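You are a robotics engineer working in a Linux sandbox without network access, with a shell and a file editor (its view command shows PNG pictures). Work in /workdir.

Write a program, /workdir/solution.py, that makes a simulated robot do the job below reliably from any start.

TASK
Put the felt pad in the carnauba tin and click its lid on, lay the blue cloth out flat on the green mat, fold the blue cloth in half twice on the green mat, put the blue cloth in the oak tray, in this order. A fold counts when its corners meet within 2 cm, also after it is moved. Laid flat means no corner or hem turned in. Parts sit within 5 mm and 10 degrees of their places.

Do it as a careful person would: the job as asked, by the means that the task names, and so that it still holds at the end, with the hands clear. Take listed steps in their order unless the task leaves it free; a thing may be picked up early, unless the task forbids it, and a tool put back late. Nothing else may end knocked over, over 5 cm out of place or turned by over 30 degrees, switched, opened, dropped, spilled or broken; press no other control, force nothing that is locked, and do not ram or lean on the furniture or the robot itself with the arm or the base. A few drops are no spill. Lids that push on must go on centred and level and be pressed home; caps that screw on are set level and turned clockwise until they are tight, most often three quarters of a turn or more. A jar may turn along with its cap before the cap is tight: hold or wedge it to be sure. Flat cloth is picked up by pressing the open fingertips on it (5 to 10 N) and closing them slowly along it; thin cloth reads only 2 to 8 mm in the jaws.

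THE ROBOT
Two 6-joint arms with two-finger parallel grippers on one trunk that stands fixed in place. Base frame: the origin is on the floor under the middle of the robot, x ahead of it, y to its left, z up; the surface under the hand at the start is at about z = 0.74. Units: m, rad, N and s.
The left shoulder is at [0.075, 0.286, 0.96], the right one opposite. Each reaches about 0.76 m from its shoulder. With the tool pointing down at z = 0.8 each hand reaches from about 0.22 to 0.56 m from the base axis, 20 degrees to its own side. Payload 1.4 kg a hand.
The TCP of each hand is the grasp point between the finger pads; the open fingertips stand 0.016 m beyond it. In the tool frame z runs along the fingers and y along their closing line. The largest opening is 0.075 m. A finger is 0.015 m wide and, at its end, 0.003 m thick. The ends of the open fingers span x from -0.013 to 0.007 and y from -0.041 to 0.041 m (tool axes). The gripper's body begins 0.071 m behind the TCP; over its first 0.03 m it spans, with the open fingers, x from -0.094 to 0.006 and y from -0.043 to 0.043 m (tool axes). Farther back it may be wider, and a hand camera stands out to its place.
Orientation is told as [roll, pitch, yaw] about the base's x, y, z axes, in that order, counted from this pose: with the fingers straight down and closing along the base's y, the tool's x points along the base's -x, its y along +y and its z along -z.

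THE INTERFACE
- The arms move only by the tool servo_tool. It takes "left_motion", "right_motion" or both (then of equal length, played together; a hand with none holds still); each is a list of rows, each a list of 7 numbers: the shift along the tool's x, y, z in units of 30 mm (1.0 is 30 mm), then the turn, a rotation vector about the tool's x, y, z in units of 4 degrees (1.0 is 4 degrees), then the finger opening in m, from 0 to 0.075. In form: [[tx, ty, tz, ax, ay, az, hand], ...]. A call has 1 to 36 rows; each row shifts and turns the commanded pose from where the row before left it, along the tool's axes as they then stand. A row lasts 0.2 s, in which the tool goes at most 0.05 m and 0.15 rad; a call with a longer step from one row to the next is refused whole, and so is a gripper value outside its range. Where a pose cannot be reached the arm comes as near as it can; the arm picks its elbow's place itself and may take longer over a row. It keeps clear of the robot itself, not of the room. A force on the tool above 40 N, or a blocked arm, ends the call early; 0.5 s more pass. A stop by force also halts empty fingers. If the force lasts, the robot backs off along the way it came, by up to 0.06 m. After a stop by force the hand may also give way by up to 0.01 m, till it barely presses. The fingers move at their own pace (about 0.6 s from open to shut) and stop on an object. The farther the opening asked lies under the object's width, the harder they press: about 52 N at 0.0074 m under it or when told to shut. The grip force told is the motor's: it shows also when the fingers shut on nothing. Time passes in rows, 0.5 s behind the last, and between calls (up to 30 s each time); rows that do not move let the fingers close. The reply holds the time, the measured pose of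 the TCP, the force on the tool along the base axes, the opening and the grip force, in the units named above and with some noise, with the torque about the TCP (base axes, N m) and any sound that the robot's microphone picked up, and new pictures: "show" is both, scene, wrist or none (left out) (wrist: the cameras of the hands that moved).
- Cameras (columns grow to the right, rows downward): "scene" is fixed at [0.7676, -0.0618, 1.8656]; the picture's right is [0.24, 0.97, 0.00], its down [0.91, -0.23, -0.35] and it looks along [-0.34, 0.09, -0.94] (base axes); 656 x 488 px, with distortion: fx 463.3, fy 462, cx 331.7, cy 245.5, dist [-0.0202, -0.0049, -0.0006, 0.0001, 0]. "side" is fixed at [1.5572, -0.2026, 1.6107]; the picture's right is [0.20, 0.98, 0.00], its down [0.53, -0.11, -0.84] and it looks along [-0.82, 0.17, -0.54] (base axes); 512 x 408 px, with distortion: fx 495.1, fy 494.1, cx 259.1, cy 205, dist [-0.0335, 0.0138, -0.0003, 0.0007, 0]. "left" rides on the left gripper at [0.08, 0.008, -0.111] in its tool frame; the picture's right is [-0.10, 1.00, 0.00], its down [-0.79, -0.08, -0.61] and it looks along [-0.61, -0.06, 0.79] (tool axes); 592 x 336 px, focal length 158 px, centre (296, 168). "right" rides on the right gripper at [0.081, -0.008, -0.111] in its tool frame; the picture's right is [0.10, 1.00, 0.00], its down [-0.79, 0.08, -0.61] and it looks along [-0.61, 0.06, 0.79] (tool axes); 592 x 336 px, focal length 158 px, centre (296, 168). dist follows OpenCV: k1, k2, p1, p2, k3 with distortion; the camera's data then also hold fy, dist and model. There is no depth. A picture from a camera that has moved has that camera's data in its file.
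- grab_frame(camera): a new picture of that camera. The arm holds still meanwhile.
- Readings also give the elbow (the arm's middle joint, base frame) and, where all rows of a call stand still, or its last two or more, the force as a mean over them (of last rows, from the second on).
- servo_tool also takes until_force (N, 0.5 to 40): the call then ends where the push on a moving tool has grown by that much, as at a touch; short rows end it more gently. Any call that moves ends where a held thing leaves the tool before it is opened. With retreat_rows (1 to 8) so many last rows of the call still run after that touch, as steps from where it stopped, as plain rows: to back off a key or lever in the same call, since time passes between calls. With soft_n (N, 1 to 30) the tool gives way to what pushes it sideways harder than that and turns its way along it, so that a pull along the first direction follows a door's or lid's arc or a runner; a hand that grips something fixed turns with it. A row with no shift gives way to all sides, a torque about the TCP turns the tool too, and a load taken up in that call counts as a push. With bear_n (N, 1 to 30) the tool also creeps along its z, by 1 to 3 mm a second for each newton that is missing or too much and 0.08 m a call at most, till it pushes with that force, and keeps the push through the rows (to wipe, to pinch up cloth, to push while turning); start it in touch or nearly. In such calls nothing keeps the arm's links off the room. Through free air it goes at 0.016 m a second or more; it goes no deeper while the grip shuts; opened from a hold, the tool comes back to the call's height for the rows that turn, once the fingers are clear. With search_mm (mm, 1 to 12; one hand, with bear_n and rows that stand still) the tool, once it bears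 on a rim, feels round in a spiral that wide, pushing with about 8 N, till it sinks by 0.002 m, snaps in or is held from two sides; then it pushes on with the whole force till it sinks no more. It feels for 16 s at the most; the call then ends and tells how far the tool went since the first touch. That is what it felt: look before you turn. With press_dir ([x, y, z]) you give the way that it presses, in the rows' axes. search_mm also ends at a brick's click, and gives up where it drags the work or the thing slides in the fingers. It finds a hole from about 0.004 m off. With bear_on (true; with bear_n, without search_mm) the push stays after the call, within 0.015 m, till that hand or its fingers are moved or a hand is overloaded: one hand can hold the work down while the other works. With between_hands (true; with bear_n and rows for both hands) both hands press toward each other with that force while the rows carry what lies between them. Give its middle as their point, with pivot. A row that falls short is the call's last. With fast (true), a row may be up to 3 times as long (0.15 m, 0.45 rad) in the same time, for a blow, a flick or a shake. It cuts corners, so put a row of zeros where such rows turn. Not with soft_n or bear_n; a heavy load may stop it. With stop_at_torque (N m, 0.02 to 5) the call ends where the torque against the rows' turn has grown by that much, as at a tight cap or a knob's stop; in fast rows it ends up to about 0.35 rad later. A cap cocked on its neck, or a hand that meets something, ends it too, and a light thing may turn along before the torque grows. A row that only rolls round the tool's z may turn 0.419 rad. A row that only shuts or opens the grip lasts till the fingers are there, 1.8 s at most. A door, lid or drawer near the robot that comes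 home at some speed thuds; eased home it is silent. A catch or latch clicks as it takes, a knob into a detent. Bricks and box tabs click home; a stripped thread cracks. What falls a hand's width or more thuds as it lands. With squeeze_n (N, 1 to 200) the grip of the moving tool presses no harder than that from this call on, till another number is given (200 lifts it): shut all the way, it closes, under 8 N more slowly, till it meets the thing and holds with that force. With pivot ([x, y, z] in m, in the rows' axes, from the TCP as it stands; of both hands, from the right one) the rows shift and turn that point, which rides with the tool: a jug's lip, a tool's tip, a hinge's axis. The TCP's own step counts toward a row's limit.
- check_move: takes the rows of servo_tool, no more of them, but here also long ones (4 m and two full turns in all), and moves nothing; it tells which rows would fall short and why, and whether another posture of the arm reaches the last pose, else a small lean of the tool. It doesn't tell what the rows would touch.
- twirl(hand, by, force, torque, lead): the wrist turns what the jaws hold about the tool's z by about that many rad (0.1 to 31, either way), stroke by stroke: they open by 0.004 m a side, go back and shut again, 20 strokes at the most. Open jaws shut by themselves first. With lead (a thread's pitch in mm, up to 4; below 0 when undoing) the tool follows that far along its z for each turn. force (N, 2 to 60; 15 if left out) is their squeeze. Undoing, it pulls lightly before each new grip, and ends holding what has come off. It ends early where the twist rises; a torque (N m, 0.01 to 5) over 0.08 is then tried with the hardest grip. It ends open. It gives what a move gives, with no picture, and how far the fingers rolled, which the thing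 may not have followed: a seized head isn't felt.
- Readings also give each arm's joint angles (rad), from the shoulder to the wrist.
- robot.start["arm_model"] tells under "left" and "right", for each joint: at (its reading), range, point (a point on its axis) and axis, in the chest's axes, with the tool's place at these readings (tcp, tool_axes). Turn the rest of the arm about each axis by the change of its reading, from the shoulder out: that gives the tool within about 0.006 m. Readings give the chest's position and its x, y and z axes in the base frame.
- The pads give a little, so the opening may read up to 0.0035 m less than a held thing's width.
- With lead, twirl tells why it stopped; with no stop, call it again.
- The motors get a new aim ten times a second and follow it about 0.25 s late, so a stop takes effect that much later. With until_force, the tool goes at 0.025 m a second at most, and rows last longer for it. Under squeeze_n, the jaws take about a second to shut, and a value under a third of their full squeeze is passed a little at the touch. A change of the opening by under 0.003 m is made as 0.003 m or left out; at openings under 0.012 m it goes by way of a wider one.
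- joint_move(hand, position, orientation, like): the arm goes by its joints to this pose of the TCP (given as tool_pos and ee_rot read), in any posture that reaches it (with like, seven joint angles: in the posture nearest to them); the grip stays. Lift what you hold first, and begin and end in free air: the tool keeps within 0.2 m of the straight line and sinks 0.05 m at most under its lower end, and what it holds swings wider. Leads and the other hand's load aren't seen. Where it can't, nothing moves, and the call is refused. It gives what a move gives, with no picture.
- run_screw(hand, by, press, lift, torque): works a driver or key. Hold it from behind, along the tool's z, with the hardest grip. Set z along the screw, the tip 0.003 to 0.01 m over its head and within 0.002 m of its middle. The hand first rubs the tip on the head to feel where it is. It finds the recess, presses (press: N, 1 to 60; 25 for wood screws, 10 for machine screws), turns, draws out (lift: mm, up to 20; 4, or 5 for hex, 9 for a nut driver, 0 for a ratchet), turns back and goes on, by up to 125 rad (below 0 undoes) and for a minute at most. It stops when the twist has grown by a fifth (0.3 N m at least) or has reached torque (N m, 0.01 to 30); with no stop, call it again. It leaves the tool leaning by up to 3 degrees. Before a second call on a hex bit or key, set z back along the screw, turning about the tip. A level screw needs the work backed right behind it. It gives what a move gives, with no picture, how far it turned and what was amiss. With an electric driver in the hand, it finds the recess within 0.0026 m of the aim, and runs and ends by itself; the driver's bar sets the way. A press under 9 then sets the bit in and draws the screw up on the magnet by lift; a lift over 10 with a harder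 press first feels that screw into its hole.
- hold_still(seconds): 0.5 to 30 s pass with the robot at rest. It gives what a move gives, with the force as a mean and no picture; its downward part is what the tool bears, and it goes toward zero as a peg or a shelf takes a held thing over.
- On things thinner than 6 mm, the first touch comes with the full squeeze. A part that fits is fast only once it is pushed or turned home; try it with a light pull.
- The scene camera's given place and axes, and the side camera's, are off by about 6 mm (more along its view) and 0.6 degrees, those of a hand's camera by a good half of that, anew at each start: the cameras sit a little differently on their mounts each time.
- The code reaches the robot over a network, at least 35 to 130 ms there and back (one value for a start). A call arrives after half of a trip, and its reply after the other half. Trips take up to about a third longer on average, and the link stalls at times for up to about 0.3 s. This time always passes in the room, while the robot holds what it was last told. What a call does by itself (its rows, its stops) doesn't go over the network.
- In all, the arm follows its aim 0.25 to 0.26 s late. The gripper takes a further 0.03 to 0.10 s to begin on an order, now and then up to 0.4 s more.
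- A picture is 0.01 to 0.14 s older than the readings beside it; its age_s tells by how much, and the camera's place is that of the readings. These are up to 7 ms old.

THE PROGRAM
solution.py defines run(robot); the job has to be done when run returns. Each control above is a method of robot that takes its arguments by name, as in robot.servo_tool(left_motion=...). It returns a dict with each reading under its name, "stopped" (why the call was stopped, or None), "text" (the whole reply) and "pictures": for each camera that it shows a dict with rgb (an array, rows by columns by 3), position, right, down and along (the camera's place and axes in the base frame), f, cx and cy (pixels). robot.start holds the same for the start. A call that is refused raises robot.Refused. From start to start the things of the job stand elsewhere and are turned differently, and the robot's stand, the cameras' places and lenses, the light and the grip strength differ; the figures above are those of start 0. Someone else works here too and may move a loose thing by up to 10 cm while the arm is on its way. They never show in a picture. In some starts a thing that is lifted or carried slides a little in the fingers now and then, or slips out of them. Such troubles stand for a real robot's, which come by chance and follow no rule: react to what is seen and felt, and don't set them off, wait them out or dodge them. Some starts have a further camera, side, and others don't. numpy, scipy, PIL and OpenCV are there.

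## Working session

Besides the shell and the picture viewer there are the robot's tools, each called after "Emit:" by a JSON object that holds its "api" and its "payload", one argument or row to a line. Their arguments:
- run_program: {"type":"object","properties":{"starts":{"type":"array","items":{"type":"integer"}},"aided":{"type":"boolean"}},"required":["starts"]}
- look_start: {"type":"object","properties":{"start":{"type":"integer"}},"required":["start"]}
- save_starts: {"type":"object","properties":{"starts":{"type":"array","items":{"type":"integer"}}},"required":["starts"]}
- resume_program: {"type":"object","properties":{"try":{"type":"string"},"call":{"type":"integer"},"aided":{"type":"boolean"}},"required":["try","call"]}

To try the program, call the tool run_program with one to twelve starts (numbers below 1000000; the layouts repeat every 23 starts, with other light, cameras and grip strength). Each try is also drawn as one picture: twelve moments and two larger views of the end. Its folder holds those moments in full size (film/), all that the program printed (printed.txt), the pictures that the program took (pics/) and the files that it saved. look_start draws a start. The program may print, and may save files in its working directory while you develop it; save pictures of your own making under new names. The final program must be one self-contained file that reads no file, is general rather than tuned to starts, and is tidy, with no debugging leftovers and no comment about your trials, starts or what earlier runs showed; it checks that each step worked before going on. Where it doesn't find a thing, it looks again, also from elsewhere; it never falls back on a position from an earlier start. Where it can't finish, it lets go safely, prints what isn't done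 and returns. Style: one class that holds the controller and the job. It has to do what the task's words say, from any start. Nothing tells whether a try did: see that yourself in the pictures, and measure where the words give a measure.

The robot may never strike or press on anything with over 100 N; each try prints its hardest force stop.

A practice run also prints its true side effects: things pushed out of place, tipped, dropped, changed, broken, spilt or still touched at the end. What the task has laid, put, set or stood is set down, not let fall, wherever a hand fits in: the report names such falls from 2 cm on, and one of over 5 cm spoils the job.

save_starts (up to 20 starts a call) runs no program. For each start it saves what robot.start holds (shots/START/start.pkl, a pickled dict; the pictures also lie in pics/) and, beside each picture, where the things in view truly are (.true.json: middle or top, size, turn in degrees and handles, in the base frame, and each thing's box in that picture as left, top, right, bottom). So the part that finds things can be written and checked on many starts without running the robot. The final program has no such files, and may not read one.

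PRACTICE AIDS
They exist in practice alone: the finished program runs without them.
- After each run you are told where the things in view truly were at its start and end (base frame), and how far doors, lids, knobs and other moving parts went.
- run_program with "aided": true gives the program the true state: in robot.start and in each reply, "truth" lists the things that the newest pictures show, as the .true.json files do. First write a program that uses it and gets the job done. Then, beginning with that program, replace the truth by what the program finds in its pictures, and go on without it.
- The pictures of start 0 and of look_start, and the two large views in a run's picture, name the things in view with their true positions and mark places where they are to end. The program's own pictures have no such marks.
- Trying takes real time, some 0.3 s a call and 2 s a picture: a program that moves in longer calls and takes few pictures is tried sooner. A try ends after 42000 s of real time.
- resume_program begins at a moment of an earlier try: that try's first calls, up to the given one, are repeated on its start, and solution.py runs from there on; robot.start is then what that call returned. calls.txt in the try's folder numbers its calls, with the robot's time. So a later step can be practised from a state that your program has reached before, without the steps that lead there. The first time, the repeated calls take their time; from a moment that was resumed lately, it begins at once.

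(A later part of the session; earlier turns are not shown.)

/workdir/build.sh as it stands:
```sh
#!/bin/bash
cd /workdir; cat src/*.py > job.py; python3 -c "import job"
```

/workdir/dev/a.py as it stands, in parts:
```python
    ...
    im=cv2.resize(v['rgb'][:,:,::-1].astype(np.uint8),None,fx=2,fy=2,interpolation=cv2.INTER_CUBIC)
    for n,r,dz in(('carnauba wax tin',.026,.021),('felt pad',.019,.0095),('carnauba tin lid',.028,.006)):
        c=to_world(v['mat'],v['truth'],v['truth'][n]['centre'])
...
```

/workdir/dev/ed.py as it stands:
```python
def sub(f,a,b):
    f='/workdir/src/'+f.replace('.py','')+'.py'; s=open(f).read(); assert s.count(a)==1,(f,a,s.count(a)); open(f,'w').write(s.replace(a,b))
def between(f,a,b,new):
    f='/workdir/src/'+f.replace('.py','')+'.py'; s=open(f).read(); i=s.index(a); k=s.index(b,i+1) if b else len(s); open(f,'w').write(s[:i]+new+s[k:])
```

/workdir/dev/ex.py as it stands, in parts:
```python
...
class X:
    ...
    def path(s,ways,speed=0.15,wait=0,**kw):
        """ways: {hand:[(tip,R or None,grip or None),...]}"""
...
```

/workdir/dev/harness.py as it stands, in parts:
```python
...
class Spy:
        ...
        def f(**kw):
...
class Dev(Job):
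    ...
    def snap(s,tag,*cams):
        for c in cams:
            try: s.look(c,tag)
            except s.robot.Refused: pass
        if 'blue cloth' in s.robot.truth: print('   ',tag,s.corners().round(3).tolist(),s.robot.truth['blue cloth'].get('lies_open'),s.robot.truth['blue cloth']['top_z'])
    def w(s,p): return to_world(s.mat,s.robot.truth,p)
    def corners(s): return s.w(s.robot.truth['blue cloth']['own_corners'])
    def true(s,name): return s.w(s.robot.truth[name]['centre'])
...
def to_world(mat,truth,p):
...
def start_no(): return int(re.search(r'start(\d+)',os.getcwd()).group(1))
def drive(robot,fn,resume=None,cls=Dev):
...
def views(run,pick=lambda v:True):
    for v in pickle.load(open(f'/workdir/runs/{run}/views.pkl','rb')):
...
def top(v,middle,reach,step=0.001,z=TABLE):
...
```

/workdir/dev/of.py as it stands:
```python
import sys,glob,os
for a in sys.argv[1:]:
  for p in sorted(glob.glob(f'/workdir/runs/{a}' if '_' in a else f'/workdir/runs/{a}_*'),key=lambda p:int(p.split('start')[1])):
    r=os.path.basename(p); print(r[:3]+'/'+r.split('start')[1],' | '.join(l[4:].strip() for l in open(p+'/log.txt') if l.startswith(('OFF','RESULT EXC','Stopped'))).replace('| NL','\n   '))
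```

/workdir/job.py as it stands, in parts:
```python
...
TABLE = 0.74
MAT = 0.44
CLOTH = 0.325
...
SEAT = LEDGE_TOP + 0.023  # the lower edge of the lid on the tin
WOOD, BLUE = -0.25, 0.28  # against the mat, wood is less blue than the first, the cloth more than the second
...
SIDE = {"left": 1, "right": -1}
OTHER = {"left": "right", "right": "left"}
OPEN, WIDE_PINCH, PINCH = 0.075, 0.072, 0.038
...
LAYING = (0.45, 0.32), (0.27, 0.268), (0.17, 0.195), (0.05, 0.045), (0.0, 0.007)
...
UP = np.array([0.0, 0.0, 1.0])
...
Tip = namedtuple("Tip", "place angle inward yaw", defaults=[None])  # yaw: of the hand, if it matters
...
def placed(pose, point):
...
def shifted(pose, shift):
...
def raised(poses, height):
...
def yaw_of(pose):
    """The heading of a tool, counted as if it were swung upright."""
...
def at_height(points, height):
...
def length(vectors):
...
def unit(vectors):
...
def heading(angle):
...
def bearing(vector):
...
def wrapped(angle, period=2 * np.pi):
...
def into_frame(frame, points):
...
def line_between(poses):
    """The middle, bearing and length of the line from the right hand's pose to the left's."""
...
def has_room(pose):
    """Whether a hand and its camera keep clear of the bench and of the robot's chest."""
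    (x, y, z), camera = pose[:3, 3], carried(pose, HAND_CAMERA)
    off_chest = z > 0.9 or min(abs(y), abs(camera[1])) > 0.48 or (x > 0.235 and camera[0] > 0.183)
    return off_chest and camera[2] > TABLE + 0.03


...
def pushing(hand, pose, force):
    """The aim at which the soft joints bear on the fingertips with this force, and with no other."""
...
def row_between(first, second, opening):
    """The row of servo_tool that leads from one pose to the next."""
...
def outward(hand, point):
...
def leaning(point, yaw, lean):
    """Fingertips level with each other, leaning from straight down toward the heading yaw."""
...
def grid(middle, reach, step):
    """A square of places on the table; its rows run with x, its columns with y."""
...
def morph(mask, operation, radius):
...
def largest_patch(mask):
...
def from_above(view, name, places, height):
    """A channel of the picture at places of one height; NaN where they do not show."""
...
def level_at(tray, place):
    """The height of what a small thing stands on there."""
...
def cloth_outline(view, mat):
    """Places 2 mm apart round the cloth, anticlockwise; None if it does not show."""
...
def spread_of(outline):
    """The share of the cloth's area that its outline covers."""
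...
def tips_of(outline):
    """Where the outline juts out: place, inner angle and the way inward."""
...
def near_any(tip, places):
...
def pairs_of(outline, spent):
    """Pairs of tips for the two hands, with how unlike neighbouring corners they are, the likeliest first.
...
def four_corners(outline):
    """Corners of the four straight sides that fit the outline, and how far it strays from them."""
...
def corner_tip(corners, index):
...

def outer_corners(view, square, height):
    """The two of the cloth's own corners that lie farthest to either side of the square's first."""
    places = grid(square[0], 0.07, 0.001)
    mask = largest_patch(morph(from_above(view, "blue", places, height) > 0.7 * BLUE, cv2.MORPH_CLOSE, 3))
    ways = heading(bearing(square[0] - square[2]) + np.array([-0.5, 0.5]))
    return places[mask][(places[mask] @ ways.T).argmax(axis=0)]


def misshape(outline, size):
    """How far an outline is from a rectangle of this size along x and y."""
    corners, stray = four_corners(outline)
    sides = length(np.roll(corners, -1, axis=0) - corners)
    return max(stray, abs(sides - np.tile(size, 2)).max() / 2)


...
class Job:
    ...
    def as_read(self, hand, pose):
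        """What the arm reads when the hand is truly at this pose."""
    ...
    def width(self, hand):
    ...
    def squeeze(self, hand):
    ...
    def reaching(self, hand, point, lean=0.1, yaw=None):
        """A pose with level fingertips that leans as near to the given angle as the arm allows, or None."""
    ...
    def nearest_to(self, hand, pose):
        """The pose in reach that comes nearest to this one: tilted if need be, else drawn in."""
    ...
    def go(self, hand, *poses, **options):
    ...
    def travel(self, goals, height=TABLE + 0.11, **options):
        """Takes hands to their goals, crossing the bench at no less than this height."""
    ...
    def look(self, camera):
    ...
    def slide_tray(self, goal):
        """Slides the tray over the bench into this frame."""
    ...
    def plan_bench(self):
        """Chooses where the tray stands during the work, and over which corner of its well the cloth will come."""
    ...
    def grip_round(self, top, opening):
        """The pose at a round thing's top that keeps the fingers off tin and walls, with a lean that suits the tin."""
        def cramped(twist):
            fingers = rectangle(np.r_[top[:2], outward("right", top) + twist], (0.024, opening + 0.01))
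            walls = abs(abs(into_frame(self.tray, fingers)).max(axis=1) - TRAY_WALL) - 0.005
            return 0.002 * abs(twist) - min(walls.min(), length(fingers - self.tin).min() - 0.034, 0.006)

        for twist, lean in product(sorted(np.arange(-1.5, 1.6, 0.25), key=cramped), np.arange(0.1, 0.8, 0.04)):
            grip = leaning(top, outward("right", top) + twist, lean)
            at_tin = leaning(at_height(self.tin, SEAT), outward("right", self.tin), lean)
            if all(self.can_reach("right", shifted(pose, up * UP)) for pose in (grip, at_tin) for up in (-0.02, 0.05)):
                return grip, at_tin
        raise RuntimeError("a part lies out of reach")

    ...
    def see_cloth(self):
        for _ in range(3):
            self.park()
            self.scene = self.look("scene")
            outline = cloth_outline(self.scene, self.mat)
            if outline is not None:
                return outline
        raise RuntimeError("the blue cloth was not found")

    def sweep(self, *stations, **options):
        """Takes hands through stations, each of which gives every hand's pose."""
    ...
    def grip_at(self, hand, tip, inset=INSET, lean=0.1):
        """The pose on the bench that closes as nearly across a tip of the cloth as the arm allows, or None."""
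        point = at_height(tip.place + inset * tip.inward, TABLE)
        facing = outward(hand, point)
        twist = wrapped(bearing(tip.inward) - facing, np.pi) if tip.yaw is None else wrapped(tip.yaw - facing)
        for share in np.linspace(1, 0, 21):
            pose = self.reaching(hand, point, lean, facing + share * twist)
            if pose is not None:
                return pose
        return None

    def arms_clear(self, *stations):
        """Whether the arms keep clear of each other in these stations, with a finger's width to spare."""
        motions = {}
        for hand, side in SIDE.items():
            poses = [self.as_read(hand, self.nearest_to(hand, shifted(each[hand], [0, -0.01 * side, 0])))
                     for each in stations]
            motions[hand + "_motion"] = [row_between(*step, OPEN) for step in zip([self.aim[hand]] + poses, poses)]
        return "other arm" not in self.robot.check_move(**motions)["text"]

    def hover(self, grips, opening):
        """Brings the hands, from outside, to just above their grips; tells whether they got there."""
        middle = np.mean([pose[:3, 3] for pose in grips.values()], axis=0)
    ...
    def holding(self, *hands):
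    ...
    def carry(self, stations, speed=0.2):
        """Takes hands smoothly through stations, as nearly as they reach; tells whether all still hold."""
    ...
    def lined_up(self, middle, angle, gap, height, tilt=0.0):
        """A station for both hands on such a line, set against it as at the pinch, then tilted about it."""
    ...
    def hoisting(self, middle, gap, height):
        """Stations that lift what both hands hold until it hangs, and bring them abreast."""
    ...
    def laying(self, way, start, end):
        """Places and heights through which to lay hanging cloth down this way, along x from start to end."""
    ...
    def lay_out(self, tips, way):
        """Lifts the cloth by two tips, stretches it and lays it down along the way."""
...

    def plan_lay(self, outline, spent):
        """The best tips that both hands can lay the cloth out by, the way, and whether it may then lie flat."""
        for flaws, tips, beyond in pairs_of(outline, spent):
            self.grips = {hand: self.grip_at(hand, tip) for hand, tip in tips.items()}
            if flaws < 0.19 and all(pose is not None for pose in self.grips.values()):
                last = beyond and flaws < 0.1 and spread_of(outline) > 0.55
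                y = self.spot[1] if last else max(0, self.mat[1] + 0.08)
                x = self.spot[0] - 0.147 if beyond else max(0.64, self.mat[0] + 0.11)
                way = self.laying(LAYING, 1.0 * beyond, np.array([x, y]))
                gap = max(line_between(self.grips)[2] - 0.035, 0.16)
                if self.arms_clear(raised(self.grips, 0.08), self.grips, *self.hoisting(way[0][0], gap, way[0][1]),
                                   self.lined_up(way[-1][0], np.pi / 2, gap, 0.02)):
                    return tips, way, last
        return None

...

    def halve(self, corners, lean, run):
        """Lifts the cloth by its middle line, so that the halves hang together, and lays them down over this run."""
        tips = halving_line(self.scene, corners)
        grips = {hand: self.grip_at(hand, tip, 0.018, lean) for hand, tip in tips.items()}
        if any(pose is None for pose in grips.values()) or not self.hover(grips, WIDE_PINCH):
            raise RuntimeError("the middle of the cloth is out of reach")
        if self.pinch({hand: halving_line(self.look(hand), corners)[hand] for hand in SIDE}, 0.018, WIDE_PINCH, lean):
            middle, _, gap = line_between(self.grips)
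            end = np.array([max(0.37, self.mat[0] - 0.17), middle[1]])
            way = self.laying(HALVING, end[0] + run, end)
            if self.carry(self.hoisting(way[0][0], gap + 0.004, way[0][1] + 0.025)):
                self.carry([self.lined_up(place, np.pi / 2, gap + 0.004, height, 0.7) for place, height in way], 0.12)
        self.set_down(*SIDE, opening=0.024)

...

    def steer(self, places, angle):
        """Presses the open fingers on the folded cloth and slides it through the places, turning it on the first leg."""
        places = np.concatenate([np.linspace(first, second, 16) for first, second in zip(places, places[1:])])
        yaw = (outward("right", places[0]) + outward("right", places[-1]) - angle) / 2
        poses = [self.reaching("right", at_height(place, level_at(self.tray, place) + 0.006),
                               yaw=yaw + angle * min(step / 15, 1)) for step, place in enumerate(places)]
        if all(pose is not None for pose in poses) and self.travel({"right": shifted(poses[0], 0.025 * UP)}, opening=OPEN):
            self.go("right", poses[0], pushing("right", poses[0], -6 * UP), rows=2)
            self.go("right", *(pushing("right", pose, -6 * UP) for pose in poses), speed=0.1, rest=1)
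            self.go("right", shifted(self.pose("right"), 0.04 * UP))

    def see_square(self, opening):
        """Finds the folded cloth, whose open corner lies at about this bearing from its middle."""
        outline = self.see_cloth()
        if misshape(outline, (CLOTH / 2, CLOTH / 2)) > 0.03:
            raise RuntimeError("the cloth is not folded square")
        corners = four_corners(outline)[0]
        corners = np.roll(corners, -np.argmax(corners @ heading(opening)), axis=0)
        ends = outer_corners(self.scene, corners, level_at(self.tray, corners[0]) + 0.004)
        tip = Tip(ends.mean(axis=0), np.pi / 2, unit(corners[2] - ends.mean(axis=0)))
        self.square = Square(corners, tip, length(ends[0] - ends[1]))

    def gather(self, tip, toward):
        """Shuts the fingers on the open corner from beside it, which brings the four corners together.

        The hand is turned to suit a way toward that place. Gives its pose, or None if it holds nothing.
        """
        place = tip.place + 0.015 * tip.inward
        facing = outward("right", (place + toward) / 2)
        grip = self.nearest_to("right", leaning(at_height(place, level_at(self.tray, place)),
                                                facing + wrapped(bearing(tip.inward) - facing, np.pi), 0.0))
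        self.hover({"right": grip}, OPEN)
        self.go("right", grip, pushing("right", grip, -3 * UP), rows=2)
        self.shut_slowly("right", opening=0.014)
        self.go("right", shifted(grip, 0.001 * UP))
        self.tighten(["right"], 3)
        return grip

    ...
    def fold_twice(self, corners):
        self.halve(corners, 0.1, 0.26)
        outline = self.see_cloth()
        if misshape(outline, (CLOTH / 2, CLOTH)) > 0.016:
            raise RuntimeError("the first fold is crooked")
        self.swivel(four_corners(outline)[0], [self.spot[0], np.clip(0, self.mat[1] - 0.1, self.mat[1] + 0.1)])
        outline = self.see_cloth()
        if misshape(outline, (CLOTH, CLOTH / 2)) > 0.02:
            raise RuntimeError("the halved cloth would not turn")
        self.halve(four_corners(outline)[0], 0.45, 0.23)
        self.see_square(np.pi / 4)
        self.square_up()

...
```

```bash
cd /workdir; cp -r src src_old_147; cd dev; python3 - <<'E'
from ed import *
sub('20_geom','''    off_chest = z > 0.9 or min(abs(y), abs(camera[1])) > 0.48 or (x > 0.235 and camera[0] > 0.183)''',
'''    off_chest = z > 0.9 or ((x > 0.235 or abs(y) > 0.48) and (camera[0] > 0.183 or abs(camera[1]) > 0.48))''')
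sub('60_tray','''        for twist, lean in product(sorted(np.arange(-1.5, 1.6, 0.25), key=cramped), np.arange(0.1, 0.8, 0.04)):
            grip = leaning(top, outward("right", top) + twist, lean)
            at_tin = leaning(at_height(self.tin, SEAT), outward("right", self.tin), lean)''',
'''        twists = sorted(np.arange(-1.5, 1.6, 0.25), key=cramped)
        for twist_at_tin, twist, lean in product((0, -0.4, -0.8, 0.8), twists, np.arange(0.1, 0.8, 0.04)):
            grip = leaning(top, outward("right", top) + twist, lean)
            at_tin = leaning(at_height(self.tin, SEAT), outward("right", self.tin) + twist_at_tin, lean)''')
between('42_cloth_vision','def outer_corners','def misshape','''def outer_corners(view, tip, height):
    """The two of the cloth's own corners that lie farthest to either side of a tip of several layers."""
    places = grid(tip.place, 0.07, 0.001)
    mask = largest_patch(morph(from_above(view, "blue", places, height) > 0.7 * BLUE, cv2.MORPH_CLOSE, 3))
    if not mask.any():
        raise RuntimeError("the corner of the cloth was not found")
    ways = heading(bearing(-tip.inward) + np.array([-0.5, 0.5]))
    return places[mask][(places[mask] @ ways.T).argmax(axis=0)]


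def shortfalls(outline):
    """How far the outline stays short of each of its four corners."""
    return length(outline[:, None] - four_corners(outline)[0]).min(axis=0)


def is_open(outline):
    """Whether all four sides of the cloth show, whatever its corners do."""
    corners = four_corners(outline)[0]
    return spread_of(outline) > 0.78 and abs(length(np.roll(corners, 1, axis=0) - corners) - CLOTH).max() < 0.05


''')
between('70_cloth','    def plan_lay','    def halve','''    def plan_lay(self, outline, spent, turn_over):
        """The best tips that both hands can lay the cloth out by and the way to lay it, or None."""
        for flaws, tips, beyond in pairs_of(outline, spent):
            self.grips = {hand: self.grip_at(hand, tip) for hand, tip in tips.items()}
            if flaws < 0.19 and all(pose is not None for pose in self.grips.values()):
                inward = beyond != turn_over
                if flaws < 0.1 and spread_of(outline) > 0.55:
                    far = min(self.mat[0] + 0.04, max(0.48, self.spot[0]))
                    end = [self.spot[0] - 0.147 if inward else far + 0.147, self.spot[1]]
                else:
                    end = [self.spot[0] - 0.147 if inward else max(0.64, self.mat[0] + 0.11), max(0, self.mat[1] + 0.08)]
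                way = self.laying(LAYING, 1.0 * inward, np.array(end))
                gap = max(line_between(self.grips)[2] - 0.035, 0.16)
                if self.arms_clear(raised(self.grips, 0.08), self.grips, *self.hoisting(way[0][0], gap, way[0][1]),
                                   self.lined_up(way[-1][0], np.pi / 2, gap, 0.02)):
                    return tips, way
        return None

    def stroke(self, hand, tip, inset, height):
        """Passes the shut fingers low over the cloth and out over its tip, which opens what is curled on top."""
        grip = self.grip_at(hand, tip)
        poses = [self.reaching(hand, at_height(tip.place + step * tip.inward, height), yaw=yaw_of(grip))
                 for step in np.linspace(inset, -0.01, 8)]
        poses = [pose for pose in poses if pose is not None]
        self.go(hand, shifted(self.pose(hand), 0.02 * UP), shifted(poses[0], 0.035 * UP), shifted(poses[0], 0.012 * UP))
        self.settle({hand: shifted(poses[0], 0.008 * UP)}, within=0.003, tries=2)
        self.go(hand, *poses, speed=0.06)
        self.go(hand, shifted(poses[-1], 0.04 * UP), shifted(grip, 0.04 * UP))

    def smooth(self, outline, left, right):
        """Strokes two opposite corners open, one after the other, then presses on both and draws them outward."""
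        corners, short = four_corners(outline)[0], dict(zip(SIDE, shortfalls(outline)[[left, right]]))
        tips = {"left": corner_tip(corners, left), "right": corner_tip(corners, right)}
        grips = {hand: self.grip_at(hand, tip) for hand, tip in tips.items()}
        if any(pose is None for pose in grips.values()) or not self.travel(raised(grips, 0.04), opening=0.0):
            return
        for hand, other in OTHER.items():
            pin = self.grip_at(other, tips[other], 2 * short[other] + 0.04)
            if short[hand] > 0.009 and pin is not None:
                self.go(other, shifted(pin, 0.04 * UP), pin, pushing(other, pin, -10 * UP), speed=0.1, rows=2)
                self.stroke(hand, tips[hand], 2 * short[hand] + 0.03, TABLE + 0.003)
                self.go(other, pin, shifted(pin, 0.04 * UP), shifted(grips[other], 0.04 * UP))
        self.sweep(raised(grips, 0.02))
        self.settle(raised(grips, 0.02), within=0.003, tries=1)
        out = {hand: at_height(-tip.inward, 0) for hand, tip in tips.items()}
        self.sweep(grips, {hand: pushing(hand, pose, -4 * UP) for hand, pose in grips.items()},
                   *({hand: pushing(hand, shifted(pose, far * out[hand]), pull * out[hand] - 4 * UP)
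                      for hand, pose in grips.items()} for far, pull in ((0.015, 2), (0.006, 0))), rows=3)
        self.sweep(raised({hand: self.pose(hand) for hand in SIDE}, 0.04))

    def dress(self, outline):
        """Smooths the open cloth, from its bluntest corner on, for as long as that helps; gives its outline."""
        diagonals = [(2, 0), (3, 1)] * 3
        history = [1.0, 1.0]
        for left, right in diagonals[shortfalls(outline).argmax() % 2:]:
            history.append(misshape(outline, (CLOTH, CLOTH)))
            if not is_open(outline) or history[-1] < 0.0045 or history[-1] > history[-3] - 0.004:
                break
            self.smooth(outline, left, right)
            outline = self.see_cloth()
        return outline

    def flatten(self):
        """Lays the cloth out again and again, by the best corners that show, until it lies flat on the mat.

        A corner that stroking does not open is turned under: then the next lay turns the cloth over.
        """
        outline, spent, tries = self.see_cloth(), [], 0
        for attempt in range(20):
            turn_over = is_open(outline) and shortfalls(outline).max() > 0.01
            worth_laying = tries < 8 and (attempt or spread_of(outline) > 0.45)
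            plan = self.plan_lay(outline, spent, turn_over) if worth_laying else None
            if plan is None:
                self.hang_out(sorted(tips_of(outline), key=lambda tip: 0.1 * near_any(tip, spent)
                                     - length(tip.place - outline.mean(axis=0))))
                spent, tries = [self.tip("left")[:2]], 0
            else:
                self.lay_out(*plan)
                spent, tries = [self.tip(hand)[:2] for hand in SIDE], tries + 1
            outline = self.dress(self.see_cloth())
            corners = four_corners(outline)[0]
            if misshape(outline, (CLOTH, CLOTH)) <= 0.007 and abs(into_frame(self.mat, corners)).max() < MAT / 2:
                return corners
        raise RuntimeError("the cloth would not lie flat")

''')
sub('70_cloth','''        motions = {}
        for hand, side in SIDE.items():
            poses = [self.as_read(hand, self.nearest_to(hand, shifted(each[hand], [0, -0.01 * side, 0])))
                     for each in stations]
            motions[hand + "_motion"] = [row_between(*step, OPEN) for step in zip([self.aim[hand]] + poses, poses)]
        return "other arm" not in self.robot.check_move(**motions)["text"]
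''','''        motions = {}
        with suppress(RuntimeError, self.robot.Refused):
            for hand, side in SIDE.items():
                poses = [self.as_read(hand, self.nearest_to(hand, shifted(each[hand], [0, -0.01 * side, 0])))
                         for each in stations]
                motions[hand + "_motion"] = [row_between(*step, OPEN) for step in zip([self.aim[hand]] + poses, poses)]
            return "other arm" not in self.robot.check_move(**motions)["text"]
        return False
''')
sub('70_cloth','''    def steer(self''','''    def fold_over(self, corners, opening=0.058):
        """Takes the near end of the halved cloth by both corners and lays it on the far end."""
        along = unit(corners[1] + corners[2] - corners[0] - corners[3])
        across = {hand: heading(bearing(along) - side * np.pi / 2) for hand, side in SIDE.items()}

        def tips_at(places):
            return {hand: Tip(place + (opening / 2 - 0.005) * along, np.pi, across[hand], bearing(across[hand]))
                    for hand, place in zip(SIDE, places)}

        def close_up(*indices):
            return [outer_corners(self.look(hand), corner_tip(corners, index), TABLE + 0.004).mean(axis=0)
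                    for hand, index in zip(SIDE, indices)]

        def station(places, back, height):
            return {hand: placed(self.grips[hand], at_height(place - back * along + 0.014 * across[hand], TABLE + height))
                    for hand, place in zip(SIDE, places)}

        grips = {hand: self.grip_at(hand, tip, 0.018, 0.45) for hand, tip in tips_at(corners[[3, 0]]).items()}
        if any(pose is None for pose in grips.values()) or not self.hover(grips, opening):
            raise RuntimeError("the end of the cloth is out of reach")
        ends = corners[[2, 1]]
        if (self.pinch(tips_at(close_up(3, 0)), 0.018, opening, 0.45)
                and self.carry([station(ends, back, height) for back, height in ((0.28, 0.05), (0.22, 0.07), (0.15, 0.07))], 0.1)):
            ends, tuck = close_up(2, 1), opening - 0.005
            if self.carry([station(ends, tuck + 0.012, 0.035), station(ends, tuck, 0.018)], 0.1):
                self.settle({hand: self.nearest_to(hand, pose) for hand, pose in station(ends, tuck, 0.018).items()}, 0.002, 2)
                self.sweep({hand: self.nearest_to(hand, pose) for hand, pose in station(ends, tuck - 0.015, 0.016).items()},
                           opening=0.03, rows=4)
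                self.carry([station(ends, -0.005, 0.016)], 0.06)
        self.set_down(*SIDE, opening=0.03)

    def steer(self''')
sub('70_cloth','outer_corners(self.scene, corners, level_at','outer_corners(self.scene, corner_tip(corners, 0), level_at')
sub('70_cloth','''        self.halve(four_corners(outline)[0], 0.45, 0.23)''','''        self.fold_over(four_corners(outline)[0])''')
between('70_cloth','        The hand is turned to suit a way','        self.hover({"right": grip}, OPEN)','''        The hand is turned to suit a way toward that place. Gives its pose.
        """
        place = tip.place + 0.015 * tip.inward
        facing = outward("right", (place + toward) / 2)
        grip = self.grip_at("right", tip._replace(yaw=facing + wrapped(bearing(tip.inward) - facing, np.pi)), 0.015, 0.0)
        if grip is None:
            raise RuntimeError("the corner of the cloth is out of reach")
''')
sub('70_cloth','''        point = at_height(tip.place + inset * tip.inward, TABLE)
        facing''','''        point = tip.place + inset * tip.inward
        point = at_height(point, level_at(self.tray, point))
        facing''')
E
cd ..; ./build.sh; grep -n -A8 'def level_at' job.py
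cat > dev/full.py <<'E'
from harness import *
def run_no(): return int(os.path.basename(os.getcwd())[:3])
def S(x): return str((np.asarray(x)*1000).round().astype(int).tolist()).replace(' ','')
def inside(*names): return next((f.name for f in traceback.extract_stack() if f.name in names),None)
def faults(v):
    t=v['truth']['blue cloth']
    if t.get('lies_open',0)<.7: return '%d%%'%(100*t.get('lies_open',0))
    o=cloth_outline(v,v['mat']); c,_=four_corners(o); T=to_world(v['mat'],v['truth'],t['own_corners']); s=''
    for i in (0,3,1,2):
        k=length(T[:,:2]-c[i]).argmin(); d=length(T[k,:2]-c[i])*1000
        s+=('.' if d<16 else '%d%s'%(d,'u' if T[k,2]<TABLE+.0016 else 'o'))+('/' if i==3 else '')
    return '%d(%s)'%(1000*misshape(o,(CLOTH,CLOTH)),s)
class TimeUp(BaseException): pass
class Lab(Dev):
    cap=1e9
    def see_cloth(s):
        o=super().see_cloth(); s.before=s.corners(); did=s.__dict__.pop('did',None)
        if did in('f1','sw'): s.half(did,o)
        elif did: s.views[-1]['tag']=did; print('OFF',s.__dict__.pop('who','')+did+faults({**s.views[-1],**s.scene}))
        if s.robot.t>s.cap and inside('flatten'): raise Exception('cap')
        return o
    def plan_lay(s,o,sp,turn):
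        p=super().plan_lay(o,sp,turn); s.did='U' if turn else 'a'; return p
    def hang_out(s,*a): s.did='H'; super().hang_out(*a)
    def smooth(s,*a): s.did='S'; super().smooth(*a)
    def halve(s,*a): s.did='f1'; super().halve(*a)
    def pinch(s,tips,*a):
        T=s.before[:,:2]; s.nips=0; r=super().pinch(tips,*a)
        s.who=''.join((lambda d:str(d.argmin()) if d.min()<.038 else '~' if d.min()<.07 else 'x')(length(T-s.grips[h][:2,3])) for h in tips if s.grips.get(h) is not None)+'+'*(s.nips-1)+'!'*(not r)
        if inside('fold_over'): s.mark('nip')
        return r
    def nip(s,*a): s.nips+=1; super().nip(*a)
    def set_down(s,*h,**k):
        if inside('flatten') and not s.holding(*h): s.who=s.__dict__.get('who','')+'?'
        if inside('fold_over'): s.mark('swept')
        super().set_down(*h,**k)
    def swivel(s,*a): s.did='sw'; super().swivel(*a)
    def order(s): a=s.half0; o=np.lexsort((a[:,2],a[:,0]>a[:,0].mean())); return o[[2,3,1,0]]
    def fold_over(s,*a,**k): s.half0=s.before; super().fold_over(*a,**k)
    def settle(s,g,*a,**k):
        super().settle(g,*a,**k)
        if traceback.extract_stack()[-2].name=='fold_over': s.mark('laid')
    def mark(s,tag):
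        s.look('left','ar'); s.views[-1]['label']=tag; t=s.corners()[s.order()]-s.tip('left')
        print('OFF',tag,S(t[2:] if tag=='nip' else t[:2,:2]),*(['w%.1f/%.0f'%(s.width(h)*1000,s.squeeze(h)) for h in SIDE] if tag=='laid' else []))
    def half(s,tag,o):
        s.views[-1]['tag']=tag; t=s.corners(); D=length(t[:,None]-t)
        pr=sorted([(a,b) if t[a,2]>t[b,2] else (b,a) for a in range(4) for b in range(a) if D[a,b]<.12],key=lambda p:-t[p[0],1])
        print('OFF',tag,'#%d'%s.robot.n,S([t[a]-t[b] for a,b in pr]) if tag=='f1' else '','m'+S(min(misshape(o,(CLOTH/2,CLOTH)),misshape(o,(CLOTH,CLOTH/2)))))
    def see_square(s,a):
        try: super().see_square(a)
        finally: s.views[-1]['tag']='f2'
        _,tip,d=s.square; t=s.corners()[s.order()]; q=np.c_[into_frame(np.r_[t[0,:2],bearing(-tip.inward)-np.pi/4],t),t[:,2]-t[0,2]]
        print('OFF #%d'%s.robot.n,traceback.extract_stack()[-2].name[:2],'saw',S(d),'=%.0f'%(length(t[:,None]-t).max()*1000),S(q[1:]) if not inside('line_up') else '')
    def put_lid_on(s):
        super().put_lid_on(); print('OFF t%d'%s.robot.t,S(s.true('carnauba tin lid')-s.true('carnauba wax tin')))
    def fold_twice(s,c):
        print('OFF NL #%d t%d'%(s.robot.n,s.robot.t),'z'+S(s.corners()[:,2]-TABLE))
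        try: return super().fold_twice(c)
        except RuntimeError as e: print('OFF',e); raise
    def stow_cloth(s): print('OFF STOW #%d'%s.robot.n); super().stow_cloth(); print('OFF DONE t%d'%s.robot.t)
class Once(Lab):
    def fold_cloth(s): s.slide_tray(s.plan_bench()); s.fold_twice(s.flatten())
class Cloth(Once):
    def put_pad_in_tin(s): pass
    def put_lid_on(s): pass
    def tidy_up(s): pass
E
cat > solution.py <<'E'
import sys; sys.path.insert(0,'/workdir/dev')
from full import *
class X(Cloth):
    cap=420
    def fold_over(s,c): super().fold_over(c,opening=(.058,.072)[start_no()%2])
    def square_up(s): pass
def run(robot): drive(robot,lambda j: j.run(),cls=X)
E
```

```text
463:def level_at(tray, place):
464-    """The height of what a small thing stands on there."""
465-    if beyond_tray(tray, place) > 0:
466-        return TABLE
467-    return LEDGE_TOP if into_frame(tray, place)[0] > TRAY_OUTER else TRAY_FLOOR
468-
469-
470-def find_tray(view, mat):
471-    """The tray's frame (the middle of its well, heading for its ledge); None unless most of it shows."""
```

Emit:
{"api": "run_program", "payload": {
  "starts": [0,1,2,3,5,6,7,11,12,16,20,21],
  "aided": true
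}}

```text
start 0: the program ran to its end; ended at 427 s after 231 calls; force stops 0; side effects: none; picture: runs/157_start0/film.png
truly, at the start (base frame, m): felt pad middle [0.379, -0.412, 0.757], turned 95.0 degrees; carnauba tin lid middle [0.506, -0.334, 0.765], turned 5.0 degrees; blue cloth middle [0.497, 0.381, 0.759], its own corners [[0.464, 0.439, 0.741], [0.408, 0.352, 0.753], [0.602, 0.358, 0.741], [0.563, 0.501, 0.741]], 25% lying open; green mat top [0.47, 0.02, 0.74], turned -90.0 degrees; oak tray top [0.355, -0.394, 0.748], turned 95.0 degrees; oak tray middle [0.397, -0.39, 0.756], turned 95.0 degrees; carnauba wax tin middle [0.515, -0.429, 0.769], turned 95.0 degrees
truly, at the end (base frame, m): felt pad middle [0.379, -0.412, 0.757], turned 95.0 degrees; carnauba tin lid middle [0.506, -0.334, 0.765], turned 5.0 degrees; blue cloth middle [0.501, 0.004, 0.743], its own corners [[0.349, -0.171, 0.744], [0.34, 0.146, 0.741], [0.653, 0.181, 0.744], [0.66, -0.139, 0.741]], 93% lying open; green mat top [0.47, 0.02, 0.74], turned -90.0 degrees; oak tray top [0.355, -0.394, 0.748], turned 95.0 degrees; oak tray middle [0.397, -0.39, 0.756], turned 95.0 degrees; carnauba wax tin middle [0.515, -0.429, 0.769], turned 95.0 degrees
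EXC Exception('cap') real 1434 cpu 8

start 1: the program ran to its end; ended at 408 s after 212 calls; force stops 0; side effects: none; picture: runs/157_start1/film.png
truly, at the start (base frame, m): felt pad middle [0.47, -0.484, 0.757], turned -41.0 degrees; carnauba tin lid middle [0.431, -0.628, 0.765], turned -131.0 degrees; blue cloth middle [0.507, 0.168, 0.761], its own corners [[0.46, 0.208, 0.741], [0.419, 0.128, 0.759], [0.609, 0.141, 0.741], [0.541, 0.289, 0.741]], 24% lying open; green mat top [0.52, -0.13, 0.74], turned -90.0 degrees; oak tray top [0.499, -0.48, 0.748], turned -41.0 degrees; carnauba wax tin middle [0.359, -0.566, 0.769], turned -41.0 degrees; oak tray middle [0.472, -0.512, 0.756], turned -41.0 degrees
truly, at the end (base frame, m): felt pad middle [0.473, -0.505, 0.757], turned -42.0 degrees; carnauba tin lid middle [0.431, -0.628, 0.765], turned -131.0 degrees; blue cloth middle [0.49, -0.481, 0.757], its own corners [[0.503, -0.571, 0.749], [0.504, -0.58, 0.749], [0.501, -0.596, 0.749], [0.512, -0.583, 0.755]], 27% lying open; green mat top [0.52, -0.13, 0.74], turned -90.0 degrees; oak tray top [0.499, -0.48, 0.748], turned -41.0 degrees; carnauba wax tin middle [0.359, -0.566, 0.769], turned -41.0 degrees; oak tray middle [0.472, -0.512, 0.756], turned -41.0 degrees
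 real 1511 cpu 7

start 2: the program ran to its end; ended at 436 s after 223 calls; force stops 0; side effects: none; picture: runs/157_start2/film.png
truly, at the start (base frame, m): felt pad middle [0.4, -0.487, 0.757], turned -152.0 degrees; carnauba tin lid middle [0.28, -0.398, 0.765], turned 118.0 degrees; blue cloth middle [0.446, 0.201, 0.76], its own corners [[0.408, 0.254, 0.741], [0.347, 0.184, 0.757], [0.532, 0.161, 0.741], [0.526, 0.308, 0.741]], 24% lying open; green mat top [0.42, -0.18, 0.74], turned -90.0 degrees; oak tray top [0.392, -0.515, 0.748], turned -152.0 degrees; carnauba wax tin middle [0.364, -0.354, 0.769], turned -152.0 degrees; oak tray middle [0.373, -0.478, 0.756], turned -152.0 degrees
truly, at the end (base frame, m): felt pad middle [0.397, -0.546, 0.757], turned -151.0 degrees; carnauba tin lid middle [0.275, -0.461, 0.765], turned 119.0 degrees; blue cloth middle [0.51, 0.007, 0.745], its own corners [[0.354, -0.15, 0.748], [0.384, 0.156, 0.741], [0.666, 0.151, 0.762], [0.67, -0.126, 0.741]], 86% lying open; green mat top [0.42, -0.18, 0.74], turned -90.0 degrees; oak tray top [0.39, -0.575, 0.748], turned -151.0 degrees; oak tray middle [0.37, -0.539, 0.756], turned -151.0 degrees; carnauba wax tin middle [0.358, -0.415, 0.769], turned -151.0 degrees
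EXC Exception('cap') real 1836 cpu 10

start 3: the program ran to its end; ended at 479 s after 246 calls; force stops 0; side effects: none; picture: runs/157_start3/film.png
truly, at the start (base frame, m): felt pad middle [0.401, -0.523, 0.757], turned -14.0 degrees; carnauba tin lid middle [0.433, -0.668, 0.765], turned -104.0 degrees; blue cloth middle [0.461, 0.138, 0.758], its own corners [[0.41, 0.177, 0.741], [0.369, 0.083, 0.746], [0.565, 0.102, 0.741], [0.507, 0.263, 0.741]], 27% lying open; green mat top [0.42, -0.18, 0.74], turned -90.0 degrees; oak tray top [0.426, -0.506, 0.748], turned -14.0 degrees; carnauba wax tin middle [0.34, -0.646, 0.769], turned -14.0 degrees; oak tray middle [0.416, -0.547, 0.756], turned -14.0 degrees
truly, at the end (base frame, m): felt pad middle [0.507, -0.55, 0.757], turned -14.0 degrees; carnauba tin lid middle [0.52, -0.67, 0.765], turned -104.0 degrees; blue cloth middle [0.509, -0.494, 0.756], its own corners [[0.551, -0.594, 0.749], [0.569, -0.591, 0.75], [0.575, -0.547, 0.757], [0.577, -0.503, 0.762]], 25% lying open; green mat top [0.42, -0.18, 0.74], turned -90.0 degrees; oak tray top [0.514, -0.507, 0.748], turned -14.0 degrees; carnauba wax tin middle [0.428, -0.647, 0.769], turned -14.0 degrees; oak tray middle [0.504, -0.548, 0.756], turned -14.0 degrees
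 real 1700 cpu 9

start 5: the program ran to its end; ended at 398 s after 193 calls; force stops 0; side effects: none; picture: runs/157_start5/film.png
truly, at the start (base frame, m): felt pad middle [0.456, -0.479, 0.757], turned -21.0 degrees; carnauba tin lid middle [0.469, -0.628, 0.765], turned -111.0 degrees; blue cloth middle [0.556, 0.204, 0.76], its own corners [[0.527, 0.264, 0.741], [0.475, 0.183, 0.753], [0.625, 0.195, 0.741], [0.6, 0.32, 0.741]], 22% lying open; green mat top [0.52, -0.13, 0.74], turned -90.0 degrees; oak tray top [0.483, -0.466, 0.748], turned -21.0 degrees; carnauba wax tin middle [0.38, -0.594, 0.769], turned -21.0 degrees; oak tray middle [0.468, -0.505, 0.756], turned -21.0 degrees
truly, at the end (base frame, m): felt pad middle [0.512, -0.502, 0.757], turned -20.0 degrees; carnauba tin lid middle [0.51, -0.626, 0.765], turned -111.0 degrees; blue cloth middle [0.523, -0.461, 0.757], its own corners [[0.558, -0.562, 0.753], [0.558, -0.558, 0.749], [0.592, -0.5, 0.758], [0.574, -0.532, 0.757]], 23% lying open; green mat top [0.52, -0.13, 0.74], turned -90.0 degrees; oak tray top [0.524, -0.464, 0.748], turned -21.0 degrees; carnauba wax tin middle [0.421, -0.592, 0.769], turned -21.0 degrees; oak tray middle [0.509, -0.503, 0.756], turned -21.0 degrees
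 real 1509 cpu 8

start 6: the program ran to its end; ended at 476 s after 240 calls; force stops 0; side effects: none; picture: runs/157_start6/film.png
truly, at the start (base frame, m): felt pad middle [0.442, -0.314, 0.757], turned 86.0 degrees; carnauba tin lid middle [0.579, -0.257, 0.765], turned -4.0 degrees; blue cloth middle [0.55, 0.362, 0.76], its own corners [[0.511, 0.409, 0.741], [0.453, 0.322, 0.748], [0.643, 0.351, 0.741], [0.58, 0.49, 0.741]], 23% lying open; green mat top [0.47, 0.02, 0.74], turned -90.0 degrees; oak tray top [0.421, -0.293, 0.748], turned 86.0 degrees; oak tray middle [0.463, -0.295, 0.756], turned 86.0 degrees; carnauba wax tin middle [0.574, -0.352, 0.769], turned 86.0 degrees
truly, at the end (base frame, m): felt pad middle [0.38, -0.409, 0.757], turned 128.0 degrees; carnauba tin lid middle [0.522, -0.337, 0.765], turned 41.0 degrees; blue cloth middle [0.375, -0.325, 0.754], its own corners [[0.311, -0.406, 0.75], [0.31, -0.405, 0.751], [0.301, -0.413, 0.753], [0.299, -0.413, 0.755]], 26% lying open; green mat top [0.47, 0.02, 0.74], turned -90.0 degrees; oak tray top [0.38, -0.337, 0.748], turned 87.0 degrees; oak tray middle [0.422, -0.339, 0.756], turned 87.0 degrees; carnauba wax tin middle [0.533, -0.395, 0.769], turned 87.0 degrees
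 real 1723 cpu 9

start 7: the program ran to its end; ended at 499 s after 240 calls; force stops 0; side effects: none; picture: runs/157_start7/film.png
truly, at the start (base frame, m): felt pad middle [0.443, -0.473, 0.757], turned 91.0 degrees; carnauba tin lid middle [0.576, -0.406, 0.765], turned 1.0 degrees; blue cloth middle [0.496, 0.241, 0.758], its own corners [[0.444, 0.27, 0.741], [0.416, 0.173, 0.75], [0.589, 0.243, 0.743], [0.544, 0.37, 0.741]], 26% lying open; green mat top [0.47, -0.08, 0.74], turned -90.0 degrees; oak tray top [0.421, -0.454, 0.748], turned 91.0 degrees; oak tray middle [0.463, -0.453, 0.756], turned 91.0 degrees; carnauba wax tin middle [0.578, -0.501, 0.769], turned 91.0 degrees
truly, at the end (base frame, m): felt pad middle [0.371, -0.55, 0.757], turned 129.0 degrees; carnauba tin lid middle [0.483, -0.468, 0.765], turned 63.0 degrees; blue cloth middle [0.372, -0.458, 0.76], its own corners [[0.33, -0.532, 0.749], [0.333, -0.55, 0.749], [0.307, -0.552, 0.778], [0.372, -0.539, 0.77]], 21% lying open; green mat top [0.47, -0.08, 0.74], turned -90.0 degrees; oak tray top [0.34, -0.499, 0.748], turned 100.0 degrees; oak tray middle [0.381, -0.492, 0.756], turned 100.0 degrees; carnauba wax tin middle [0.502, -0.521, 0.769], turned 100.0 degrees
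 real 1782 cpu 10

start 11: the program ran to its end; ended at 424 s after 225 calls; force stops 0; side effects: none; picture: runs/157_start11/film.png
truly, at the start (base frame, m): felt pad middle [0.442, -0.253, 0.757], turned 67.0 degrees; carnauba tin lid middle [0.59, -0.246, 0.765], turned -23.0 degrees; blue cloth middle [0.518, 0.39, 0.757], its own corners [[0.458, 0.41, 0.741], [0.441, 0.318, 0.75], [0.608, 0.396, 0.741], [0.552, 0.52, 0.745]], 24% lying open; green mat top [0.47, 0.02, 0.74], turned -90.0 degrees; oak tray top [0.429, -0.226, 0.748], turned 67.0 degrees; oak tray middle [0.468, -0.242, 0.756], turned 67.0 degrees; carnauba wax tin middle [0.553, -0.333, 0.769], turned 67.0 degrees
truly, at the end (base frame, m): felt pad middle [0.476, -0.379, 0.757], turned 68.0 degrees; carnauba tin lid middle [0.625, -0.369, 0.765], turned -22.0 degrees; blue cloth middle [0.444, 0.239, 0.751], its own corners [[0.39, 0.171, 0.741], [0.532, 0.097, 0.753], [0.345, 0.228, 0.745], [0.421, 0.436, 0.741]], 47% lying open; green mat top [0.47, 0.02, 0.74], turned -90.0 degrees; oak tray top [0.464, -0.352, 0.748], turned 68.0 degrees
EXC Exception('cap') real 1712 cpu 8

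start 12: the program ran to its end; ended at 432 s after 227 calls; force stops 0; side effects: none; picture: runs/157_start12/film.png
truly, at the start (base frame, m): felt pad middle [0.382, -0.345, 0.757], turned 147.0 degrees; carnauba tin lid middle [0.4, -0.197, 0.765], turned 57.0 degrees; blue cloth middle [0.4, 0.231, 0.76], its own corners [[0.376, 0.287, 0.741], [0.306, 0.224, 0.741], [0.427, 0.244, 0.786], [0.46, 0.341, 0.741]], 21% lying open; green mat top [0.42, -0.08, 0.74], turned -90.0 degrees; oak tray top [0.353, -0.352, 0.748], turned 147.0 degrees; oak tray middle [0.376, -0.317, 0.756], turned 147.0 degrees; carnauba wax tin middle [0.48, -0.248, 0.769], turned 147.0 degrees
truly, at the end (base frame, m): felt pad middle [0.459, -0.469, 0.757], turned 150.0 degrees; carnauba tin lid middle [0.47, -0.321, 0.765], turned 60.0 degrees; blue cloth middle [0.467, -0.053, 0.743], its own corners [[0.619, 0.106, 0.741], [0.306, 0.106, 0.742], [0.316, -0.219, 0.75], [0.626, -0.203, 0.748]], 93% lying open; green mat top [0.42, -0.08, 0.74], turned -90.0 degrees; oak tray top [0.43, -0.478, 0.748], turned 150.0 degrees; oak tray middle [0.452, -0.442, 0.756], turned 150.0 degrees
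EXC Exception('cap') real 1423 cpu 9

start 16: the program ran to its end; ended at 423 s after 233 calls; force stops 0; side effects: none; picture: runs/157_start16/film.png
truly, at the start (base frame, m): felt pad middle [0.563, -0.334, 0.757], turned -63.0 degrees; carnauba tin lid middle [0.472, -0.453, 0.765], turned -153.0 degrees; blue cloth middle [0.628, 0.244, 0.757], its own corners [[0.571, 0.268, 0.741], [0.553, 0.182, 0.758], [0.742, 0.267, 0.741], [0.665, 0.367, 0.741]], 27% lying open; green mat top [0.57, -0.13, 0.74], turned -90.0 degrees; oak tray top [0.591, -0.342, 0.748], turned -63.0 degrees; carnauba wax tin middle [0.43, -0.368, 0.769], turned -63.0 degrees; oak tray middle [0.554, -0.361, 0.756], turned -63.0 degrees
truly, at the end (base frame, m): felt pad middle [0.542, -0.45, 0.757], turned -61.0 degrees; carnauba tin lid middle [0.456, -0.572, 0.765], turned -151.0 degrees; blue cloth middle [0.431, 0.037, 0.747], its own corners [[0.584, 0.022, 0.745], [0.401, 0.186, 0.746], [0.56, 0.047, 0.743], [0.337, -0.169, 0.752]], 45% lying open; green mat top [0.57, -0.13, 0.74], turned -90.0 degrees; oak tray top [0.571, -0.457, 0.748], turned -61.0 degrees; carnauba wax tin middle [0.41, -0.489, 0.769], turned -61.0 degrees; oak tray middle [0.534, -0.477, 0.756], turned -61.0 degrees
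EXC Exception('cap') real 1684 cpu 10

start 20: the program ran to its end; ended at 400 s after 212 calls; force stops 0; side effects: none; picture: runs/157_start20/film.png
truly, at the start (base frame, m): felt pad middle [0.476, -0.414, 0.757], turned -8.0 degrees; carnauba tin lid middle [0.521, -0.556, 0.765], turned -98.0 degrees; blue cloth middle [0.5, 0.167, 0.758], its own corners [[0.441, 0.196, 0.741], [0.417, 0.104, 0.746], [0.614, 0.184, 0.741], [0.529, 0.294, 0.741]], 28% lying open; green mat top [0.52, -0.18, 0.74], turned -90.0 degrees; oak tray top [0.499, -0.395, 0.748], turned -8.0 degrees; carnauba wax tin middle [0.427, -0.542, 0.769], turned -8.0 degrees; oak tray middle [0.493, -0.437, 0.756], turned -8.0 degrees
truly, at the end (base frame, m): felt pad middle [0.607, -0.549, 0.757], turned -9.0 degrees; carnauba tin lid middle [0.615, -0.64, 0.765], turned -97.0 degrees; blue cloth middle [0.616, -0.5, 0.756], its own corners [[0.674, -0.587, 0.751], [0.681, -0.578, 0.758], [0.683, -0.555, 0.765], [0.685, -0.541, 0.759]], 23% lying open; green mat top [0.52, -0.18, 0.74], turned -90.0 degrees; oak tray top [0.589, -0.48, 0.748], turned -7.0 degrees; carnauba wax tin middle [0.521, -0.629, 0.769], turned -7.0 degrees
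 real 1497 cpu 8

start 21: the program ran to its end; ended at 114 s after 77 calls; force stops 0; side effects: polishing cloth is still touched; picture: runs/157_start21/film.png
truly, at the start (base frame, m): felt pad middle [0.504, -0.333, 0.757], turned -21.0 degrees; carnauba tin lid middle [0.517, -0.482, 0.765], turned -111.0 degrees; blue cloth middle [0.523, 0.199, 0.757], its own corners [[0.497, 0.255, 0.741], [0.431, 0.195, 0.761], [0.625, 0.15, 0.743], [0.619, 0.284, 0.741]], 26% lying open; green mat top [0.52, -0.08, 0.74], turned -90.0 degrees; oak tray top [0.531, -0.32, 0.748], turned -21.0 degrees; carnauba wax tin middle [0.428, -0.448, 0.769], turned -21.0 degrees; oak tray middle [0.516, -0.359, 0.756], turned -21.0 degrees
truly, at the end (base frame, m): felt pad middle [0.506, -0.412, 0.757], turned -20.0 degrees; carnauba tin lid middle [0.52, -0.56, 0.765], turned -110.0 degrees; blue cloth middle [0.307, -0.182, 0.879], its own corners [[0.331, -0.22, 1.087], [0.338, -0.151, 0.798], [0.237, -0.133, 0.677], [0.374, -0.187, 0.818]], 10% lying open; green mat top [0.52, -0.08, 0.74], turned -90.0 degrees; oak tray top [0.532, -0.399, 0.748], turned -20.0 degrees
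 real 335 cpu 5
```

```bash
cd /workdir; python3 dev/of.py 157
```

```text
157/0 3+H51% | 3xa66% | 3~a60% | 1H42% | 1xa60% | 23a24(58o./..) | S36(60o./16u.) | 10a20(21o./..) | S18(17o18u/..) | S20(.25u/..) | 23a11(../..) | S10(../..) | LT EXC Exception('cap')
157/1 3H45% | 3~a53% | 21+a8(../..) | S4(../..) | 30a5(../..) | S3(../..) 
    #118 t226 z[8,4,3,1] | f1 #140 [[0,1,7],[13,2,6]] m5 | sw #147  m3 | nip [[2,21,-5],[3,20,-6]] | laid [[73,3],[70,16]] w4.5/23 w4.5/28 | swept [[20,-4],[18,9]] | #177 fo saw 11 =52 [[-3,13,5],[-34,13,15],[-48,8,18]] | STOW #177 | #183 li saw 15 =52 | #189 li saw 17 =53 | #206 st saw 13 =25 [[7,6,0],[21,14,0],[4,14,6]] | DONE t408
157/2 xH37% | ~0a41% | xH30% | ~0a33% | ~0a50% | 2H33% | ~0a49% | 1H40% | 1~a56% | 23a27(.24u/45u.) | LT EXC Exception('cap')
157/3 3+H34% | 3~?a45% | 21a10(../..) | S6(../..) | S3(../..) | 30+a12(../..) | S11(16o./..) | S3(../..) 
    #155 t284 z[9,6,2,1] | f1 #177 [[1,-1,3],[1,1,10]] m4 | sw #184  m3 | nip [[2,21,1],[2,18,-5]] | laid [[72,13],[64,20]] w4.3/24 w4.3/24 | swept [[43,-11],[37,-2]] | #214 fo saw 20 =61 [[-9,6,9],[-49,-1,14],[-61,-4,7]] | STOW #214 | #220 li saw 16 =60 | #226 li saw 14 =61 | #244 st saw 4 =96 [[-6,17,1],[-51,15,8],[-94,8,13]] | DONE t478
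157/5 xH41% | 23a325(281o./..) | 30a7(../..) | S5(../..) | S4(../..) 
    #104 t192 z[5,10,1,1] | f1 #125 [[0,0,2],[1,-1,6]] m4 | sw #132  m4 | nip [[1,20,-1],[3,25,-7]] | laid [[70,9],[71,10]] w4.5/30 w4.5/57 | swept [[19,15],[20,15]] | #164 fo saw 9 =56 [[0,1,6],[-37,7,21],[-52,6,21]] | STOW #164 | #170 li saw 12 =59 | #176 li saw 14 =61 | #193 st saw 6 =71 [[4,1,4],[-30,7,8],[-66,14,9]] | DONE t397
157/6 3H28% | 3~a47% | 21a14(../..) | S3(../..) | 30a6(../..) | S3(../..) 
    #128 t240 z[1,1,5,3] | f1 #146 [[2,-4,6],[0,-4,2]] m5 | sw #153  m5 | nip [[2,19,7],[-2,11,-10]] | laid [[55,9],[52,12]] w4.3/17 w4.6/22 | swept [[15,3],[13,7]] | #183 fo saw 4 =18 [[-3,4,1],[7,5,8],[0,0,18]] | STOW #183 | #189 li saw 4 =18 | #195 li saw 5 =18 | #201 li saw 4 =17 | #207 li saw 5 =17 | #213 li saw 6 =17 | #234 st saw 6 =15 [[1,-1,1],[10,6,3],[12,6,5]] | DONE t475
157/7 3H41% | 31+a56% | 30a9(../..) | S5(../..) | S3(../..) | 21a8(../..) | S5(../..) | S3(../..) 
    #150 t299 z[5,6,3,1] | f1 #170 [[1,2,6],[3,4,9]] m4 | sw #177  m4 | nip [[1,20,-2],[1,19,-4]] | laid [[75,5],[67,13]] w4.7/35 w3.9/23 | swept [[7,13],[-2,19]] | #206 fo saw 21 =63 [[-7,9,4],[-32,8,14],[-61,6,12]] | STOW #206 | #212 li saw 19 =66 | #218 li saw 19 =65 | #224 li saw 18 =67 | #240 st saw 13 =67 [[2,18,0],[27,13,29],[-39,18,21]] | DONE t499
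157/11 3H37% | 31+a45% | 32a46% | 31a46% | 21a44% | 3H39% | 3xa59% | 01a25(43o31u/17o20o) | 3H47% | LT EXC Exception('cap')
157/12 xH25% | 0H38% | ~~a57% | 1~+a27(61u./56o.) | 03+a20(38o./16o.) | S17(../..) | S10(../..) | S15(../..) | 12a9(../..) | S12(../..) | S7(../..) | 03a10(../..) | LT EXC Exception('cap')
157/16 ~H28% | 20+a38% | 21+a56(.43u/18o61u) | 10+a38(.50u/.25o) | 23a24(../.65o) | S23(.18u/.61o) | S22(../.58u) | 1H37% | 13a45% | LT EXC Exception('cap')
157/20 2H40% | 2~a69% | 30a5(../..) | S7(../..) | S3(../..) 
    #106 t190 z[6,7,2,1] | f1 #130 [[-3,0,3],[1,4,10]] m4 | sw #137  m4 | nip [[2,13,7],[2,21,3]] | laid [[71,6],[58,15]] w4.2/17 w9.5/14 | swept [[36,7],[24,16]] | #178 fo saw 28 =56 [[-12,10,7],[-40,11,15],[-53,12,12]] | STOW #178 | #184 li saw 28 =55 | #190 li saw 25 =56 | #208 st saw 6 =48 [[-9,7,7],[-32,8,14],[-46,9,8]] | DONE t400
157/21 ~H30% | ped: a place lies out of reach. Not done: cloth laid flat and folded twice; cloth into the tray.
```

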